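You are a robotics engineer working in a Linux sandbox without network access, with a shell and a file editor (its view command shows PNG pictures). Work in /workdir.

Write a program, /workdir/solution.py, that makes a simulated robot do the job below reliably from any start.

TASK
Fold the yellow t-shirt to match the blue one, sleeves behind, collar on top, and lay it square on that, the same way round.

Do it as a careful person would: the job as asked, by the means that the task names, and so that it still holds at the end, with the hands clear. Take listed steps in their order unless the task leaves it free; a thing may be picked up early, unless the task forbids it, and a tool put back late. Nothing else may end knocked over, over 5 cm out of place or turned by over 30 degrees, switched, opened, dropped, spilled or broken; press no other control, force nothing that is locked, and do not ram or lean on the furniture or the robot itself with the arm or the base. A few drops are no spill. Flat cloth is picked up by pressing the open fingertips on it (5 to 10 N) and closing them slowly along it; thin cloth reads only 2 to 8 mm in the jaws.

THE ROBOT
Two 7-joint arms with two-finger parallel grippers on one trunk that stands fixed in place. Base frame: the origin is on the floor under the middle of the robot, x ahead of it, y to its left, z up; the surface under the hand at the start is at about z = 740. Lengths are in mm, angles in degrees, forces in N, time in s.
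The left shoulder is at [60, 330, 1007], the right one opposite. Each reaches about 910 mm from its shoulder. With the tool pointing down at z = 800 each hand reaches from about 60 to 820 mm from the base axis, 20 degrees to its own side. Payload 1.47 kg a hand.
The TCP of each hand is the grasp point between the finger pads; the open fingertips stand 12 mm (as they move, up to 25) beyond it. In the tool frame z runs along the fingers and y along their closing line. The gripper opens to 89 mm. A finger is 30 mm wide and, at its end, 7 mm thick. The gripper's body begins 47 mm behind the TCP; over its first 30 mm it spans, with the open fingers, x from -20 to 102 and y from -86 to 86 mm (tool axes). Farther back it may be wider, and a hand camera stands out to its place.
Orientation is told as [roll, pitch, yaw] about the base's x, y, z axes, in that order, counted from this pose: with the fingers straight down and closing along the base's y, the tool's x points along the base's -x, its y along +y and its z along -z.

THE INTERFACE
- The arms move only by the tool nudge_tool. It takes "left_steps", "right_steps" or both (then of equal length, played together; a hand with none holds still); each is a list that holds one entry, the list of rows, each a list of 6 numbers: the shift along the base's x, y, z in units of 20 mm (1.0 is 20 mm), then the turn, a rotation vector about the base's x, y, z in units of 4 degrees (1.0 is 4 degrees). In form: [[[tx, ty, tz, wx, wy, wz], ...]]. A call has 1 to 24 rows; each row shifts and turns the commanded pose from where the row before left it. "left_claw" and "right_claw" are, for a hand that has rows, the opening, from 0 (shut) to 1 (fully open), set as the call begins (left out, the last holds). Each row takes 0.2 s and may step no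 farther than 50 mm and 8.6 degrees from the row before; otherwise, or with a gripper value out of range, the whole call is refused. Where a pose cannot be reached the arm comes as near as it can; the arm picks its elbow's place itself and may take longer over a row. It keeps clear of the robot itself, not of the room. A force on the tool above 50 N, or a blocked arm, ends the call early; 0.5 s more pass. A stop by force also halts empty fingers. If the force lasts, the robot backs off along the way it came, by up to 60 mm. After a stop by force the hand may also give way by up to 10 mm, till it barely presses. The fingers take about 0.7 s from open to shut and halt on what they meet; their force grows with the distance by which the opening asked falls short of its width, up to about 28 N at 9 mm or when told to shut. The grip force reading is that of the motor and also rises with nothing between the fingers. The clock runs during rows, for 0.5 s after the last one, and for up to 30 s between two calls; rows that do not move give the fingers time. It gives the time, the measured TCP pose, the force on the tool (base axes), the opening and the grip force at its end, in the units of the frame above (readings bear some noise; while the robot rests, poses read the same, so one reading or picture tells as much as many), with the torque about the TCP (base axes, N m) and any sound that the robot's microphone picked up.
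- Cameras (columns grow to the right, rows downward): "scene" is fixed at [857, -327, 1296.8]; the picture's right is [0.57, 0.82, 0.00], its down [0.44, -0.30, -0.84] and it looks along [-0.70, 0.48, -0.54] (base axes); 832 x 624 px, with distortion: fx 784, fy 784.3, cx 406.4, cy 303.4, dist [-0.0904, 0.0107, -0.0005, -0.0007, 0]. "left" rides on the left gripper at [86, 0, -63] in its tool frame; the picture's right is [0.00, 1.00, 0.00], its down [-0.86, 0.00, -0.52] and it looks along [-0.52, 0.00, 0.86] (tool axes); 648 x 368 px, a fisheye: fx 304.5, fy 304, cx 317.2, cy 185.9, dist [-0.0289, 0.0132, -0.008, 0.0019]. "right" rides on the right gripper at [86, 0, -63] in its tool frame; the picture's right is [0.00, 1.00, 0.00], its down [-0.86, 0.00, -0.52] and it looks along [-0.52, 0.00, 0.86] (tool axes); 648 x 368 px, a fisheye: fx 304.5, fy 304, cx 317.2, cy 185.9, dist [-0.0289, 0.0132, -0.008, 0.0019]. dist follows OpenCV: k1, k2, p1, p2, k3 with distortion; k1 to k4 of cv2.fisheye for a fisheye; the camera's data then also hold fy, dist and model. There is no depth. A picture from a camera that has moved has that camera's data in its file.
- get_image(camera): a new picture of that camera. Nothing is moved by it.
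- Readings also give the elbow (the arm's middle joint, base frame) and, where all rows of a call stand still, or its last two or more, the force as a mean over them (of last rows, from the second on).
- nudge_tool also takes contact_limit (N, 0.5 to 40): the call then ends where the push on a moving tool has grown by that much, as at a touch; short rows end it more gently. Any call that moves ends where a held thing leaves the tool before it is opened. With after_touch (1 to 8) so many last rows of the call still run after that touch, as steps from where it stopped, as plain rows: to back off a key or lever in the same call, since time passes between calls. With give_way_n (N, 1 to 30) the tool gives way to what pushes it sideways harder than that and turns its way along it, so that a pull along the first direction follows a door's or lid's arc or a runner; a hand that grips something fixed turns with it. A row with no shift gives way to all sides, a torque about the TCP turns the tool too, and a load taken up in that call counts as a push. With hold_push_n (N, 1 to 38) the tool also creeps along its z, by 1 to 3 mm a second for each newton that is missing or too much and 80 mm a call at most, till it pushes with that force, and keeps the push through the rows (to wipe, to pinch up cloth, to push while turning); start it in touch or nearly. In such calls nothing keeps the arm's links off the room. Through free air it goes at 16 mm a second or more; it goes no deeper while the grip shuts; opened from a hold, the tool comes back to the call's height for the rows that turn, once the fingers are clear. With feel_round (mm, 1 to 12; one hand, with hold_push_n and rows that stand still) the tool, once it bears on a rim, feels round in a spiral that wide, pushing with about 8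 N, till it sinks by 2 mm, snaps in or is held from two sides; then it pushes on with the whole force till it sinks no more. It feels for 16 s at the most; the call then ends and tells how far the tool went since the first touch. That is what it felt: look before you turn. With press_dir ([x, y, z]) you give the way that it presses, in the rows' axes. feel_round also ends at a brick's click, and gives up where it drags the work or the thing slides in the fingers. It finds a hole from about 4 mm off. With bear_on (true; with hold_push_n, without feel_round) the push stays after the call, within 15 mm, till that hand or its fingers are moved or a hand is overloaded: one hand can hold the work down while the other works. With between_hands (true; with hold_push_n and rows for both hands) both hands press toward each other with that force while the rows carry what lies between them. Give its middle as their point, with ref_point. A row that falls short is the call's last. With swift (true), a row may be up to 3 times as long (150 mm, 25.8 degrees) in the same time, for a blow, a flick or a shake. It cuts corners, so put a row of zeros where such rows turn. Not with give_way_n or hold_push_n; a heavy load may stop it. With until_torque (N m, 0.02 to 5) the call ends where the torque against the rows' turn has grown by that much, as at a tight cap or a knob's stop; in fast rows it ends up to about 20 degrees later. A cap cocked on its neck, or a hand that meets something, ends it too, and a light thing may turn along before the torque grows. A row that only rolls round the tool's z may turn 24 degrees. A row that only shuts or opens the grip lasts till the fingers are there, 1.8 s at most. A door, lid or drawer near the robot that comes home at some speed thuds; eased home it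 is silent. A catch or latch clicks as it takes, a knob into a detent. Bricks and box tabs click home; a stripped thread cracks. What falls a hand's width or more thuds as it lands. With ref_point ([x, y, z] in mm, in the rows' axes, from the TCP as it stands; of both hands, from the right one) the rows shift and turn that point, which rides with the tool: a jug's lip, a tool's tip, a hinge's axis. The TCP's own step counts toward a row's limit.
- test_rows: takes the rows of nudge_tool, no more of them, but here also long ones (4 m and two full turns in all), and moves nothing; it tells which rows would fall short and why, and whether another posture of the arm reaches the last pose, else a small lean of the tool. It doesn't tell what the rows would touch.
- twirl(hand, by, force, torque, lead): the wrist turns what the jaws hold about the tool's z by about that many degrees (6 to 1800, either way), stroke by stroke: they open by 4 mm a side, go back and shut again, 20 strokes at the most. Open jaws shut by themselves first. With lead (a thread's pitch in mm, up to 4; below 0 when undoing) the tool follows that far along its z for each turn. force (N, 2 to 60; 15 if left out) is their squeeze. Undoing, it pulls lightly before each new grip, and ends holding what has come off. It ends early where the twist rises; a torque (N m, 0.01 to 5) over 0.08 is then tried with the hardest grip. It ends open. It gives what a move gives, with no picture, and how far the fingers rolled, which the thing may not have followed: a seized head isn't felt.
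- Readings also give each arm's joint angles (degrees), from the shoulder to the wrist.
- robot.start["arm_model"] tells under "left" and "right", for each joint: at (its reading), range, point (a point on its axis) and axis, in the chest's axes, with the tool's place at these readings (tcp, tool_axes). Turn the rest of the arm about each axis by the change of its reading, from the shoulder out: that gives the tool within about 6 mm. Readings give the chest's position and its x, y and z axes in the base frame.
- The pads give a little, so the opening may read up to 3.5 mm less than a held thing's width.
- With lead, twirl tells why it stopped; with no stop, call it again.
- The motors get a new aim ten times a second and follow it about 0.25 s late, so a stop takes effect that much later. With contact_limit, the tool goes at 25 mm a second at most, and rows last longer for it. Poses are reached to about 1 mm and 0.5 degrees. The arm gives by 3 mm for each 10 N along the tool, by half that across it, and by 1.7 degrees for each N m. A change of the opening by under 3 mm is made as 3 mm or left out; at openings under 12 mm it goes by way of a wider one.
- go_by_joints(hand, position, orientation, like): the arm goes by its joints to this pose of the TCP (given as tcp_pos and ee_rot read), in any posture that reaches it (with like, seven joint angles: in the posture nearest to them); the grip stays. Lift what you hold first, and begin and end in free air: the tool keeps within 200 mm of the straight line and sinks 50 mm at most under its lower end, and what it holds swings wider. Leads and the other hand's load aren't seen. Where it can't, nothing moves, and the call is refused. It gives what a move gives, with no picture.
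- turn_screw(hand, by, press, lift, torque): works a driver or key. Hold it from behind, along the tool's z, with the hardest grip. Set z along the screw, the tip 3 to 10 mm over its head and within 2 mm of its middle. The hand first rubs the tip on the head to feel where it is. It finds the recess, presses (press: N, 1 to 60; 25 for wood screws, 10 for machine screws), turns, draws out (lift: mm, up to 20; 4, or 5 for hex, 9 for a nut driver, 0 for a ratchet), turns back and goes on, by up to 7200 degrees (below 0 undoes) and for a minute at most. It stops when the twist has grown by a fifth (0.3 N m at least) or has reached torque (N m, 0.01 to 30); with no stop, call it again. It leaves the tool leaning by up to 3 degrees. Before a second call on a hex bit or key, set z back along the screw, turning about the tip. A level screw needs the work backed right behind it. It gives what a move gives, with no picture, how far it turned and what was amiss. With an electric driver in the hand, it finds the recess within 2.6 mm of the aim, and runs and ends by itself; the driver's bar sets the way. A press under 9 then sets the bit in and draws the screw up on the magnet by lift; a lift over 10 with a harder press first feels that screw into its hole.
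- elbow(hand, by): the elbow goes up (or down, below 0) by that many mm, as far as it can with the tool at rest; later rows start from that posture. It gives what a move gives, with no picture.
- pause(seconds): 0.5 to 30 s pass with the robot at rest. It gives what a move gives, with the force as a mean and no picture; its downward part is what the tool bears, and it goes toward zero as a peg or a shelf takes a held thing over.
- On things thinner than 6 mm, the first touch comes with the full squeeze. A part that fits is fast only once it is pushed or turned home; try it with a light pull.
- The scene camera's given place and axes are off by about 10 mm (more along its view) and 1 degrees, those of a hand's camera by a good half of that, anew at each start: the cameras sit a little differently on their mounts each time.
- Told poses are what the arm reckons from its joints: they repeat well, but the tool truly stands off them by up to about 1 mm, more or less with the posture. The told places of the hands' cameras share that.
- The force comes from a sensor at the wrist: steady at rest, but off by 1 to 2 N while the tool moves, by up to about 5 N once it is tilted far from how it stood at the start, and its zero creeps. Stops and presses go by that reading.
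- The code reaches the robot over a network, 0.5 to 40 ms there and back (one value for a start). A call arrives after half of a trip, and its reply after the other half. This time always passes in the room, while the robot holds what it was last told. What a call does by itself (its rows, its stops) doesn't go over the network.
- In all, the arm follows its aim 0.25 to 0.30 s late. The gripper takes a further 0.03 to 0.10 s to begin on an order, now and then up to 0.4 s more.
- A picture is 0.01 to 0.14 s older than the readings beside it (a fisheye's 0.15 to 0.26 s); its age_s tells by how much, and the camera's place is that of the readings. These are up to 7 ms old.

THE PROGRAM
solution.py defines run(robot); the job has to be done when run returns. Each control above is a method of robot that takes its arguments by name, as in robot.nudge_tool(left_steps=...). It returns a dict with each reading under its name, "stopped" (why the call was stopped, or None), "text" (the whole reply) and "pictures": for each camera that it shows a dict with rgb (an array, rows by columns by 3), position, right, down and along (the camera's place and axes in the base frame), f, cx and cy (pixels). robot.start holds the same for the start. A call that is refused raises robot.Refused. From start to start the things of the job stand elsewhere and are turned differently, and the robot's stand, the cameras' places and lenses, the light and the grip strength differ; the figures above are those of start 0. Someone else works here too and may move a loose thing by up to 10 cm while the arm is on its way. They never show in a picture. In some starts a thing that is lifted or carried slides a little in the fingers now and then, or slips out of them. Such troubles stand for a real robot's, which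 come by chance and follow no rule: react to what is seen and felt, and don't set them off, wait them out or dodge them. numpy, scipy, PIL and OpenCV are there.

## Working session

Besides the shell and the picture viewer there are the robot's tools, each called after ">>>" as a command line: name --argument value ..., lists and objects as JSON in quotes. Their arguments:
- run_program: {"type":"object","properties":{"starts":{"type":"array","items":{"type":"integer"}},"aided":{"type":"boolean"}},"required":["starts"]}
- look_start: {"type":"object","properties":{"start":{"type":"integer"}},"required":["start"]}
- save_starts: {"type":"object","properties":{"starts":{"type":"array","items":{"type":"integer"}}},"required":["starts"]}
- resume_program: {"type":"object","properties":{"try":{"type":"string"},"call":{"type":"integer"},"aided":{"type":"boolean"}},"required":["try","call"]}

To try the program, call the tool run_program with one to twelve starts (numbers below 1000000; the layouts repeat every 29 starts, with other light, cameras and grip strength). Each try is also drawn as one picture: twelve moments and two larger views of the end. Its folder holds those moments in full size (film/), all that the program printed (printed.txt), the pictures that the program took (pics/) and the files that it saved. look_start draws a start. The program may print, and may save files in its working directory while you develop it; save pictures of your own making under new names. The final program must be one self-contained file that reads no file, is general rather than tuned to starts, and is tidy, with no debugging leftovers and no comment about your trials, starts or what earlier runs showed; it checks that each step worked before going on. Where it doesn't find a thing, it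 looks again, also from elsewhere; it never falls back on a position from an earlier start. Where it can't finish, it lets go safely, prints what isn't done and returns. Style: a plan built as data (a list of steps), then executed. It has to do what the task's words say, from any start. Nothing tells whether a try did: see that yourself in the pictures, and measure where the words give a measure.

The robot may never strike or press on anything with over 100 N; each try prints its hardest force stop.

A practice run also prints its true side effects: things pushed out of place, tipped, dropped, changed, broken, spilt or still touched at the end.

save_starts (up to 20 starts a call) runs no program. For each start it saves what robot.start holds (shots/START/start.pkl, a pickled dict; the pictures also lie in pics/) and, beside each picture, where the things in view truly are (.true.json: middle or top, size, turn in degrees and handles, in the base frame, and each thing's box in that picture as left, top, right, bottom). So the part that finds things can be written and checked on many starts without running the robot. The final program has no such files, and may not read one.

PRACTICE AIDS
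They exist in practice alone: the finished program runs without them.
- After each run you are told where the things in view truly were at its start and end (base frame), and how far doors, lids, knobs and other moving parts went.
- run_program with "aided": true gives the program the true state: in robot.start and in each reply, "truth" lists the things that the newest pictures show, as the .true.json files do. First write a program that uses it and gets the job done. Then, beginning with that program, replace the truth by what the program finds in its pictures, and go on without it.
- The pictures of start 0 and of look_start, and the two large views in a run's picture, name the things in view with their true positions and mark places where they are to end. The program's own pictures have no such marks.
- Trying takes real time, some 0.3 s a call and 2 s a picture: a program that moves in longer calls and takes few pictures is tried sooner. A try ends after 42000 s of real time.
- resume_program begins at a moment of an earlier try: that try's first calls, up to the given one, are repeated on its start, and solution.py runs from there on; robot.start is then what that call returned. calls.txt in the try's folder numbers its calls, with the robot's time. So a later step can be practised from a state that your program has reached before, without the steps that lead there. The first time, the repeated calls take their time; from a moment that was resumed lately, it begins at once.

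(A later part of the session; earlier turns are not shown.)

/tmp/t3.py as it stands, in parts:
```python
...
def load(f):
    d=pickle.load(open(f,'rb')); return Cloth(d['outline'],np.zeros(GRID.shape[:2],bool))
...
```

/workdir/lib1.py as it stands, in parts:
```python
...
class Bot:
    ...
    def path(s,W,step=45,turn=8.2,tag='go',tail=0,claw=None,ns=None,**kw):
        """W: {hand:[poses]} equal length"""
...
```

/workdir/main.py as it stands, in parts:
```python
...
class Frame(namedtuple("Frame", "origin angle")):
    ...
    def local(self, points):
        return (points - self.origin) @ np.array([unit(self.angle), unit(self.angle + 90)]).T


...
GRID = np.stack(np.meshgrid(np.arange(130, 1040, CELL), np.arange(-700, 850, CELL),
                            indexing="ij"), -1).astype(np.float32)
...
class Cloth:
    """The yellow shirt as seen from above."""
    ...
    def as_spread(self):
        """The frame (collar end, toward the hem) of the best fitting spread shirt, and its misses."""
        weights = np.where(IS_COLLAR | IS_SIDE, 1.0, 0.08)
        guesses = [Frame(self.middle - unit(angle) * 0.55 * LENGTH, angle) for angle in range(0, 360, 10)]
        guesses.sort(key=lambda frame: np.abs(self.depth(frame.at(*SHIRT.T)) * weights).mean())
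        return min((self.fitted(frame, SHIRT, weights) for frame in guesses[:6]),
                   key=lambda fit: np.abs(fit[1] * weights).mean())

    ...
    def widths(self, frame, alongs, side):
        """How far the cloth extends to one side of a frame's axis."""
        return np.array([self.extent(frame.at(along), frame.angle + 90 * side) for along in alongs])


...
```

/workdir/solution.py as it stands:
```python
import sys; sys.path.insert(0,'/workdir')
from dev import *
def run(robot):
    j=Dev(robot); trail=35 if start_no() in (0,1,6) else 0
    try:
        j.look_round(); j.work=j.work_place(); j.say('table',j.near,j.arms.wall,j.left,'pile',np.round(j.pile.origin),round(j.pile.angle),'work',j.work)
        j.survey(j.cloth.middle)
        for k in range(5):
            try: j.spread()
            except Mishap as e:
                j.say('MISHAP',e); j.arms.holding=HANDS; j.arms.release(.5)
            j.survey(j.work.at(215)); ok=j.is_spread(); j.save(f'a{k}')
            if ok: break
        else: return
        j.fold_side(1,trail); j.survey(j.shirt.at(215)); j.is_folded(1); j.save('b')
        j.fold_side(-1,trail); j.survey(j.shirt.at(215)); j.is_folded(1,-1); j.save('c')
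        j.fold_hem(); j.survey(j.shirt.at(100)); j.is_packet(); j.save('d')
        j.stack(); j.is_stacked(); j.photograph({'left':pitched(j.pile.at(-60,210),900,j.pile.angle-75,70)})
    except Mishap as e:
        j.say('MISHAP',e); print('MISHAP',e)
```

```bash
cd /workdir && cat > /tmp/lay.py <<'E'
import json
for n in range(29):
    T=[t for f in('right','scene','left') for t in json.load(open(f'/workdir/shots/{n}/pics/000_{f}.true.json'))['things']]
    b=[t for t in T if 'blue' in t['name']]; y=[t for t in T if 'yellow' in t['name']]
    print(n,'pile',b[0]['centre'][:2] if b else None,round(b[0]['yaw']+90) if b else None,b[0]['size'] if b else None,'heap',y[0]['centre'][:2] if y else None, set(t['name'] for t in T)-{'yellow t-shirt','folded blue t-shirt','folded green t-shirt'})
E
python3 /tmp/lay.py; for d in runs/020_start*; do head -60 $d/log.txt | grep table; done; cat runs/020_start0/printed.txt | head; ls runs/020_start0/../ | head -50
```

```text
0 pile [552.0, -238.0] -26 [189.0, 229.0, 21.0] heap [525.0, 89.0] set()
1 pile [508.0, -228.0] -27 [189.0, 229.0, 21.0] heap [490.0, 69.0] set()
2 pile [584.0, -102.0] 0 [189.0, 229.0, 21.0] heap [601.0, 139.0] set()
3 pile [533.0, -388.0] -10 [189.0, 229.0, 21.0] heap [586.0, -35.0] set()
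4 pile [570.0, 16.0] -28 [189.0, 229.0, 21.0] heap [552.0, 238.0] set()
5 pile [463.0, -223.0] -8 [189.0, 229.0, 21.0] heap [474.0, 136.0] set()
6 pile [638.0, -192.0] 28 [189.0, 229.0, 21.0] heap [609.0, 119.0] set()
7 pile [589.0, -148.0] 30 [189.0, 229.0, 21.0] heap [622.0, 155.0] set()
8 pile [494.0, -379.0] 3 [189.0, 229.0, 21.0] heap [493.0, -56.0] set()
9 pile [465.0, -253.0] -8 [189.0, 229.0, 21.0] heap [498.0, 78.0] set()
10 pile [559.0, -288.0] -5 [189.0, 229.0, 21.0] heap [461.0, 65.0] set()
11 pile [463.0, -257.0] -20 [189.0, 229.0, 21.0] heap [487.0, 11.0] set()
12 pile [446.0, -332.0] -15 [189.0, 229.0, 21.0] heap [495.0, -65.0] set()
13 pile [544.0, -167.0] -21 [189.0, 229.0, 21.0] heap [453.0, 136.0] set()
14 pile [471.0, -257.0] 0 [189.0, 229.0, 21.0] heap [469.0, 110.0] set()
15 pile [571.0, -155.0] 18 [189.0, 229.0, 21.0] heap [610.0, 197.0] set()
16 pile [598.0, -318.0] -2 [189.0, 229.0, 21.0] heap [507.0, -21.0] set()
17 pile [461.0, 20.0] 17 [189.0, 229.0, 21.0] heap [377.0, 361.0] set()
18 pile [619.0, -328.0] -26 [189.0, 229.0, 21.0] heap [478.0, -27.0] set()
19 pile [476.0, -143.0] 11 [189.0, 229.0, 21.0] heap [397.0, 72.0] set()
20 pile [434.0, -356.0] -24 [189.0, 229.0, 21.0] heap [479.0, -66.0] set()
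21 pile [488.0, -273.0] -6 [189.0, 229.0, 21.0] heap [507.0, 125.0] set()
22 pile [495.0, -266.0] 2 [189.0, 229.0, 21.0] heap [565.0, 8.0] set()
23 pile [421.0, -223.0] 6 [189.0, 229.0, 21.0] heap [502.0, 34.0] set()
24 pile [546.0, -421.0] -10 [189.0, 229.0, 21.0] heap [489.0, -6.0] set()
25 pile [450.0, -257.0] 2 [189.0, 229.0, 21.0] heap [558.0, 128.0] set()
26 pile [539.0, -267.0] -10 [189.0, 229.0, 21.0] heap [526.0, -4.0] set()
27 pile [489.0, -380.0] 10 [189.0, 229.0, 21.0] heap [533.0, -47.0] set()
28 pile [528.0, -285.0] -32 [189.0, 229.0, 21.0] heap [406.0, 37.0] set()
table 301.0 940.0 485.0 pile [ 550. -236.] -26 work Frame(origin=array([340, 120]), angle=0)
table 248.5 887.5 483.5 pile [ 505. -226.] -26 work Frame(origin=array([280, 140]), angle=-10)
table 251.5 889.0 482.0 pile [ 461. -257.] -21 work Frame(origin=array([325,  80]), angle=0)
table 352.0 989.5 633.5 pile [ 582. -102.] 0 work Frame(origin=array([370, 220]), angle=0)
table 349.0 988.0 533.0 pile [ 635. -192.] 28 work Frame(origin=array([370, 140]), angle=0)
table 251.5 889.0 482.0 pile [ 462. -253.] -7 work Frame(origin=array([355,  60]), angle=0)
002_start1
004_start0
005_start0
005_start1
005_start10
005_start11
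005_start2
005_start3
005_start4
005_start5
005_start6
005_start7
005_start8
005_start9
006_start0
006_start1
006_start11
006_start22
006_start26
006_start9
007_start0
007_start17
007_start18
007_start24
007_start4
007_start8
008_start9
009_start9
010_start9
011_start9
012_start9
013_start9
014_start9
015_start9
016_start9
017_start9
018_start9
019_start0
019_start1
019_start11
019_start2
019_start6
019_start9
020_start0
020_start1
020_start11
020_start2
020_start6
020_start9
```

```bash
cd /workdir && cat runs/018_start9/solution.py | head -70; cat runs/018_start9/log.txt | cut -c1-200 | head -60; cat lib2.py | head -80
```

```text
import sys,os; sys.path.insert(0,'/workdir')
from lib2 import *
def rolled(T,r):
    for q in T.values(): q[4]+=r
    return T
def run(robot):
    b=B2(robot); both=b.both; v=variant()
    c=np.array([457.,-252]); d=u(-8)
    g=lambda s,z,r=0,half=64:rolled(pair(c+d*s,z,-8,half),r)
    f=lambda x,z,r=0,half=62:rolled(pair((x,151+(x-290)*.03),z,1.5,half),r)
    def look():
        b.top((457,-252),1020)
        b.go({'left':pose((400,-50),900,-70,70)},tail=1); b.pic('left')
    x=522
    b.pinch(f(x,740),opening=.38,top=22); b.pic('left'); b.pic('right')
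    both([f(x+15,810),f(x+60,900),f(x+110,975),f(x+110,1030)],step=35,tag='lift',tail=1); b.pic('scene')
    both([g(-135,1030),g(-135,990)],tag='carry',tail=1)
    both([g(-80,965),g(-10,915),g(55,850,10),g(100,800,25)],step=25,tag='lay',tail=1); b.pic('left')
    b.still(H,1,claw=.3,tag='open'); b.pic('left')
    both([g(135,803,25),g(140,880)],step=22,tag='wipe'); look()
#1 [    6 sim 155.2] over | l [520, 220, 770, -89, 1, -35] F[-0.1, -0.1, 0.2] M[0.01, 0.0] w34.0 | r [524, 97, 771, 91, -1, 35] F[-0.6, 0.6, 1.2] M[-0.14, -0.1] w33.6 
#2 [   20 sim 156.4] press | l [520, 220, 762, -89, 1, -35] F[-0.5, 0.3, 1.1] M[-0.06, -0.08] w34.0 | r [524, 96, 766, 91, -1, 35] F[-0.4, 0.5, 1.8] M[-0.11, -0.07] w33.6 
#3 [   34 sim 157.6] press | l [521, 220, 760, -89, 1, -35] F[-0.7, 0.5, 4.1] M[-0.07, -0.06] w34.0 | r [524, 96, 762, 91, -1, 35] F[0.0, 0.3, 3.0] M[-0.08, -0.05] w34.0 
#4 [  125 sim 163.4] shut | l [521, 220, 757, -89, 1, -35] F[-0.8, 1.0, 6.8] M[-0.04, -0.01] w4.8 | r [525, 96, 760, 91, 0, 35] F[-0.4, -0.8, 7.2] M[-0.1, -0.02] w6.5 
#5 pic left 107_left.png
#6 pic right 108_right.png
#7 [  157 sim 166.3] lift | l [629, 223, 1035, -89, 1, -35] F[-0.3, 0.2, -0.6] M[-0.08, -0.06] w2.9 | r [633, 99, 1035, 92, -2, 35] F[-0.4, 0.6, 0.4] M[-0.14, -0.04] w6.1 
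#8 pic scene 110_scene.png
#9 [  204 sim 170.5] carry | l [332, -170, 998, -98, -5, -35] F[-0.3, -0.4, -0.5] M[-0.05, -0.03] w2.9 | r [314, -296, 999, 82, 5, 34] F[0.0, 0.7, 0.1] M[-0.06, -0.01] w6.1 
#10 [  261 sim 174.2] lay | l [565, -202, 808, -98, 20, -35] F[-0.4, -0.2, 0.3] M[-0.07, 0.03] w2.9 | r [548, -329, 810, 82, 30, 35] F[-1.5, 1.2, 3.5] M[-0.08, 0.09] w5.5 
#11 pic left 113_left.png
#12 [  284 sim 175.4] open | l [565, -202, 809, -98, 20, -35] F[0.4, 0.3, 0.3] M[-0.08, -0.01] w26.8 | r [548, -329, 809, 82, 30, 35] F[0.3, -0.2, 2.3] M[-0.12, -0.02] w26.4 
#13 pic left 116_left.png
#14 [  305 sim 177.4] wipe | l [604, -208, 888, -98, -5, -34] F[0.1, 0.4, -0.1] M[-0.06, 0.02] w26.8 | r [586, -335, 888, 82, 5, 34] F[0.3, 0.3, 0.7] M[-0.11, 0.04] w26.8 
#15 [  307 sim 179.6] survey | l [457, -82, 1019, -90, 0, -42] F[-0.3, 0.7, -0.2] M[-0.1, -0.04] w88.7 | r [457, -422, 1020, 90, 0, 42] F[-0.2, 0.7, 0.4] M[-0.12, -0.02] w88.7 
#16 pic left 119_left.png
#17 pic right 120_right.png
#18 [  310 sim 181.5] go | l [400, -49, 900, -70, 24, -66] F[-0.3, 0.6, -0.3] M[-0.07, -0.03] w88.7 | r [457, -422, 1020, 90, 0, 42] F[-0.5, -0.1, 0.9] M[-0.09, -0.06] w88.7 
#19 pic left 122_left.png
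from lib1 import *
class B2(Bot):
    def __init__(s,robot):
        if 'left_tcp_pos' not in robot.start: robot.start.update(robot.pause(seconds=0.5))
        super().__init__(robot)
    def homeq(s,h):
        y=560 if h=='left' else -560; return pose((520,y),1000,az(h,(520,y)))
    def home(s,hands=H):
        for h in hands:
            q=s.homeq(h); a=q[3]
            e=Rot.from_matrix(rot(q)@np.diag([-1.,1,-1])).as_euler('xyz',degrees=True)
            s.n+=1; s.last=s.r.go_by_joints(hand=h,position=tcp(q).tolist(),orientation=e.tolist(),like=[-a if h=='left' else a,15,0,90,0,75,0]); s.phi[h]=a; s.log('home'); s.say('   ',s.last[h+'_joint angles'])
    def pinch(s,T,opening=0.35,force=7,top=16,shift=None):
        s.path({h:[s.up(q,130),s.up(q,top+25),s.up(q,top)] for h,q in T.items()},claw={h:opening for h in T},tag='over')
        for i in range(3):
            s.still(T,3,hold_push_n=force,press_dir=[0,0,-1],tag='press')
            if min(s.last[h+'_ft_force'][2] for h in T)>2.5: break
        rows={h:[[0]*6]*2 if shift is None else [[shift[0]/40,shift[1]/40,0,0,0,0]]*2+[[0]*6] for h in T}
        s.call('shut',**{h+'_steps':[rows[h]] for h in T},**{h+'_claw':0 for h in T},hold_push_n=force,press_dir=[0,0,-1])
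    def top(s,c=(500,150),z=1100):
        s.go({'left':pose((c[0],c[1]+170),z,-90,42),'right':pose((c[0],c[1]-170),z,90,42)},claw={'left':1,'right':1},tag='survey',tail=1)
        return s.pic('left'),s.pic('right')
    def both(s,W,**k): return s.path({h:[w[h] for w in W] for h in W[0]},**k)
def pair(c,z,psi,half,lean=35):
    n=u(psi+90); c=np.array(c,float); z=z+14.7*np.sin(np.radians(lean))
    return {'left':pose(c+n*half,z,psi-90,lean),'right':pose(c-n*half,z,psi+90,lean)}
def variant():
    n=int(open('/tmp/variant').read()); open('/tmp/variant','w').write(str(n+1)); return n
```

```bash
cd /workdir && for s in 0 1 6 11; do echo == $s; grep -E "NOTE|fold_side/take/pinch .*w[0-9]\.[0-9] |fold_side/move|fold_hem/take/pinch .*w[0-9]\.[0-9] |fold_hem/move|stack/take/pinch .*w[0-9]\.[0-9] " runs/020_start$s/log.txt | sed -E 's/J[-0-9,]+//g' | cut -c1-230; done
```

```text
== 0
   NOTE spread frame=[803.0, 256.0]@-160.0 collar=25 side=12 sleeves=[212, 161] end=388
   NOTE spread frame=[673.0, 60.0]@170.0 collar=20 side=60 sleeves=[156, 133] end=341
   NOTE spread frame=[368.0, 90.0]@3.5 collar=9 side=8 sleeves=[199, 188] end=429
#90 [1580 193.8] fold_side/take/pinch | 754 254 742 3 4 -1 F7 w3.6  | 483 281 751 4 28 3 F7 w4.4  
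#91 [1689 197.9] fold_side/move | 756 150 754 2 17 33 F0 w3.6  | 488 67 754 4 -2 35 F1 w4.4  
   NOTE folded frame=[366.0, 84.0]@3.4 left=[72, 75, 74, 75, 78, 80, 81, 82, 84, 86, 86, 88] right=[108, 174, 180, 181, 171, 149, 147, 146, 145, 142, 138, 132] collar=8
#105 [1918 228.8] fold_side/take/pinch | 773 -14 747 2 23 0 F7 w4.0  | 497 -74 745 3 0 0 F7 w4.4  
#106 [1991 232.3] fold_side/move | 759 54 752 4 1 -48 F1 w4.0  | 483 111 756 2 -8 -11 F1 w4.4  
   NOTE folded frame=[370.0, 82.0]@4.0 left=[73, 74, 74, 75, 77, 77, 76, 76, 76, 75, 74, 73] right=[66, 65, 65, 66, 68, 67, 71, 74, 80, 82, 83, 81] collar=8
#120 [2127 261.4] fold_hem/take/pinch | 778 166 749 -41 19 -17 F6 w3.2  | 787 45 752 49 20 23 F7 w2.4  
#121 [2213 266.0] fold_hem/move | 303 140 755 -130 -19 -22 F1 w3.2  | 310 7 756 139 -22 19 F1 w2.4  
   NOTE packet frame=[407.0, 87.0]@3.5 size=[243, 173] local=[38, 2] fold=[115, 156, 154] hem=[-84, -55, -79]
#139 [2371 301.2] stack/take/pinch | 502 148 755 -86 3 -35 F8 w6.0  | 507 34 749 94 -3 35 F6 w2.0  
   NOTE stacked local=[-8, 5] turn=-5 size=[229, 214] up=1 pile=[219, 178]
== 1
   NOTE spread frame=[769.0, 239.0]@-160.8 collar=28 side=22 sleeves=[210, 151] end=378
   NOTE spread frame=[426.0, 320.0]@-81.6 collar=53 side=47 sleeves=[101, 170] end=377
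   NOTE spread frame=[302.0, 103.0]@-4.8 collar=8 side=5 sleeves=[222, 205] end=432
#91 [1832 205.2] fold_side/take/pinch | 707 210 742 -5 0 0 F7 w3.1  | 445 302 747 -3 20 -1 F7 w4.1  
#92 [1905 208.8] fold_side/move | 694 107 754 -5 9 34 F-1 w3.1  | 416 51 754 -4 3 35 F0 w4.1  
   NOTE folded frame=[306.0, 104.0]@-5.6 left=[77, 77, 78, 77, 79, 82, 82, 83, 85, 87, 87, 87] right=[112, 184, 191, 197, 198, 151, 150, 150, 148, 146, 147, 137] collar=9
#106 [2149 242.0] fold_side/take/pinch | 410 -87 744 -6 4 -2 F7 w3.6  | 686 -63 742 -5 3 1 F7 w4.1  
#107 [2218 245.6] fold_side/move | 427 120 756 -6 -4 -35 F0 w3.6  | 691 20 754 1 26 -28 F0 w4.1  
   NOTE folded frame=[307.0, 105.0]@-5.7 left=[76, 76, 77, 77, 78, 78, 79, 79, 80, 80, 81, 79] right=[74, 72, 71, 72, 73, 76, 78, 81, 82, 83, 82, 77] collar=7
#121 [2393 276.4] fold_hem/take/pinch | 735 122 749 -50 16 -21 F7 w4.3  | 722 3 750 39 20 18 F7 w3.6  
#122 [2469 281.4] fold_hem/move | 239 180 756 -140 -28 -18 F0 w4.1  | 225 45 755 129 -19 23 F0 w3.1  
   NOTE packet frame=[343.0, 104.0]@-1.7 size=[243, 174] local=[36, 3] fold=[159, 156, 154] hem=[-69, -75, -86]
#140 [2731 322.2] stack/take/pinch | 446 148 756 -96 -3 -35 F6 w6.5  | 435 35 752 84 4 35 F7 w5.3  
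   NOTE stacked local=[4, -8] turn=0 size=[237, 208] up=1 pile=[219, 179]
== 6
   NOTE spread frame=[839.0, 272.0]@-158.8 collar=27 side=6 sleeves=[203, 168] end=390
   NOTE spread frame=[728.0, 91.0]@167.3 collar=18 side=59 sleeves=[145, 123] end=347
   NOTE spread frame=[399.0, 128.0]@2.0 collar=12 side=10 sleeves=[204, 193] end=429
#91 [1872 207.1] fold_side/take/pinch | 793 283 745 -1 14 -1 F7 w4.0  | 520 325 752 11 34 9 F7 w4.4  
#92 [1943 210.6] fold_side/move | 789 175 754 -1 21 32 F-0 w3.6  | 519 97 755 2 -1 35 F2 w4.0  
   NOTE folded frame=[395.0, 119.0]@2.0 left=[73, 73, 73, 74, 75, 80, 82, 84, 85, 85, 86, 86] right=[109, 177, 185, 185, 182, 149, 147, 146, 145, 142, 140, 135] collar=10
#106 [2080 235.8] fold_side/take/pinch | 799 6 749 0 27 -1 F7 w2.8  | 523 -49 745 2 0 0 F7 w3.6  
#107 [2167 239.8] fold_side/move | 787 85 753 -2 7 -47 F0 w2.8  | 512 146 756 1 -3 -7 F1 w3.6  
   NOTE folded frame=[397.0, 114.0]@3.4 left=[71, 70, 71, 71, 73, 76, 76, 79, 78, 78, 77, 76] right=[69, 67, 66, 67, 66, 69, 73, 75, 76, 78, 81, 83] collar=12
#121 [2294 267.9] fold_hem/take/pinch | 806 197 750 -42 19 -17 F7 w3.6  | 813 76 755 46 32 33 F7 w4.4  
#122 [2366 272.4] fold_hem/move | 329 176 756 -131 -19 -22 F0 w3.6  | 337 41 756 137 -22 20 F1 w3.6  
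   NOTE packet frame=[440.0, 109.0]@-0.6 size=[229, 175] local=[43, -8] fold=[150, 154, 156] hem=[-64, -53, -62]
#140 [2612 312.3] stack/take/pinch | 527 179 754 -86 2 -35 F7 w2.0  | 532 65 749 94 -2 36 F7 w6.8  
   NOTE stacked local=[1, -16] turn=-3 size=[240, 183] up=1 pile=[221, 177]
== 11
   NOTE spread frame=[771.0, 189.0]@-167.3 collar=21 side=34 sleeves=[207, 136] end=367
   NOTE spread frame=[656.0, 10.0]@160.1 collar=15 side=71 sleeves=[144, 120] end=350
   NOTE spread frame=[356.0, 42.0]@4.6 collar=10 side=7 sleeves=[231, 186] end=426
#90 [1781 196.1] fold_side/take/pinch | 739 217 743 5 2 -1 F7 w4.0  | 464 265 748 5 25 3 F8 w3.3  
#91 [1851 199.8] fold_side/move | 744 106 754 5 4 0 F0 w4.0  | 479 5 753 5 0 0 F1 w3.3  
   NOTE folded frame=[357.0, 37.0]@4.4 left=[67, 72, 72, 72, 73, 73, 76, 80, 83, 86, 87, 87] right=[106, 174, 180, 169, 157, 146, 145, 147, 146, 146, 144, 127] collar=8
#105 [1974 226.7] fold_side/take/pinch | 496 -115 752 -2 27 -5 F6 w3.3  | 765 -58 745 8 14 4 F7 w3.6  
#106 [2034 229.6] fold_side/move | 474 64 757 5 0 0 F1 w3.3  | 750 18 753 5 16 3 F0 w3.6  
   NOTE folded frame=[360.0, 33.0]@4.1 left=[64, 67, 68, 70, 70, 72, 76, 78, 79, 80, 79, 77] right=[65, 65, 62, 59, 63, 68, 72, 75, 79, 81, 84, 82] collar=10
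#120 [2163 254.4] fold_hem/take/pinch | 768 120 750 -40 19 -18 F6 w3.6  | 778 -2 749 48 17 20 F6 w3.3  
#121 [2256 258.9] fold_hem/move | 290 94 756 -130 -19 -23 F1 w3.3  | 300 -43 755 138 -22 19 F1 w2.6  
   NOTE packet frame=[394.0, 37.0]@6.6 size=[253, 172] local=[35, 2] fold=[142, 155, 155] hem=[-86, -80, -89]
#139 [2505 298.7] stack/take/pinch | 490 99 756 -86 3 -35 F7 w7.3  | 497 -14 749 94 -3 36 F7 w6.9  
   NOTE stacked local=[-5, -1] turn=-6 size=[230, 209] up=1 pile=[219, 179]
```

```bash
cd /workdir && cat > tools/flaps.py <<'E'
import sys,glob,pickle,re; sys.path[:0]=['/workdir','/workdir/tools']
from main import *
def cloth(f):
    d=pickle.load(open(f,'rb')); return Cloth(d['outline'],np.unpackbits(d['print'])[:GRID[...,0].size].reshape(GRID.shape[:2])>0)
def tips(l): return [np.array(list(map(float,p.split()[:2]))) for p in l.split('|')[1:3]]
np.set_printoptions(linewidth=200)
for d in sys.argv[1:]:
    L=open(d+'/log.txt').read().split('\n'); last=None; ev=[]
    for i,l in enumerate(L):
        m=re.search(r'seen(\d\d) area',l)
        if m:
            if ev and ev[-1].get('after') is None: ev[-1]['after']=m[1]
            last=m[1]
        if 'fold_side' in l and '/move' in l and 'take' not in l and 'release' not in l: ev.append(dict(before=last,a=tips(L[i-1]),b=tips(l)))
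    F=None
    for e in ev:
        if 'after' not in e: continue
        c0,c1=cloth(f"{d}/seen{e['before']}.pkl"),cloth(f"{d}/seen{e['after']}.pkl")
        if F is None: F=c0.as_spread()[0]
        A=[40,80,120,200,260,320,393]
        a,b=F.local(np.array(e['a'])),F.local(np.array(e['b']))
        o=np.argsort(a[:,0]); a,b=a[o],b[o]
        print(d[-10:],'start',a.round().tolist(),'end',b[:,1].round(),'mid',((a+b)/2)[:,1].round())
        print('    before L',c0.widths(F,A,1),'R',c0.widths(F,A,-1)); print('    after  L',c1.widths(F,A,1),'R',c1.widths(F,A,-1))
E
python3 tools/flaps.py runs/020_start{0,1,6,11}
```

```text
020_start0 start [[127.0, 183.0], [395.0, 140.0]] end [-31.  36.] mid [76. 88.]
    before L [127. 192. 196. 161. 159. 157. 156.] R [141. 182. 188. 158. 157. 158. 149.]
    after  L [67. 68. 68. 74. 75. 78. 80.] R [144. 184. 188. 156. 153. 150. 140.]
020_start0 start [[119.0, -172.0], [398.0, -129.0]] end [ 14. -60.] mid [-79. -95.]
    before L [67. 68. 68. 74. 75. 78. 80.] R [144. 184. 188. 156. 153. 150. 140.]
    after  L [64. 66. 68. 71. 70. 69. 68.] R [73. 74. 72. 74. 79. 87. 89.]
020_start1 start [[126.0, 210.0], [395.0, 140.0]] end [-43.  37.] mid [84. 89.]
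    before L [108. 182. 222. 158. 157. 157. 155.] R [148. 192. 197. 156. 157. 156. 155.]
    after  L [78. 77. 77. 80. 80. 82. 82.] R [132. 189. 194. 153. 152. 150. 149.]
020_start1 start [[124.0, -181.0], [397.0, -133.0]] end [ 27. -50.] mid [-77. -92.]
    before L [78. 77. 77. 80. 80. 82. 82.] R [132. 189. 194. 153. 152. 150. 149.]
    after  L [78. 77. 77. 78. 77. 78. 76.] R [72. 71. 71. 76. 82. 85. 85.]
020_start6 start [[128.0, 193.0], [399.0, 142.0]] end [-35.  34.] mid [79. 88.]
    before L [137. 193. 204. 163. 163. 161. 156.] R [146. 186. 193. 158. 159. 160. 158.]
    after  L [65. 65. 65. 72. 76. 77. 79.] R [155. 190. 196. 157. 154. 152. 149.]
020_start6 start [[118.0, -181.0], [396.0, -135.0]] end [ 14. -56.] mid [-83. -96.]
    before L [65. 65. 65. 72. 76. 77. 79.] R [155. 190. 196. 157. 154. 152. 149.]
    after  L [59. 59. 61. 67. 71. 72. 74.] R [81. 78. 76. 77. 81. 81. 85.]
20_start11 start [[125.0, 214.0], [396.0, 144.0]] end [-46.  33.] mid [84. 88.]
    before L [128. 201. 225. 158. 159. 159. 158.] R [153. 185. 180. 156. 157. 159. 156.]
    after  L [63. 65. 67. 68. 72. 78. 81.] R [148. 183. 181. 153. 153. 152. 147.]
20_start11 start [[127.0, -167.0], [399.0, -132.0]] end [ 13. -55.] mid [-77. -94.]
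    before L [63. 65. 67. 68. 72. 78. 81.] R [148. 183. 181. 153. 153. 152. 147.]
    after  L [54. 58. 58. 60. 64. 67. 66.] R [75. 74. 71. 79. 85. 92. 97.]
```

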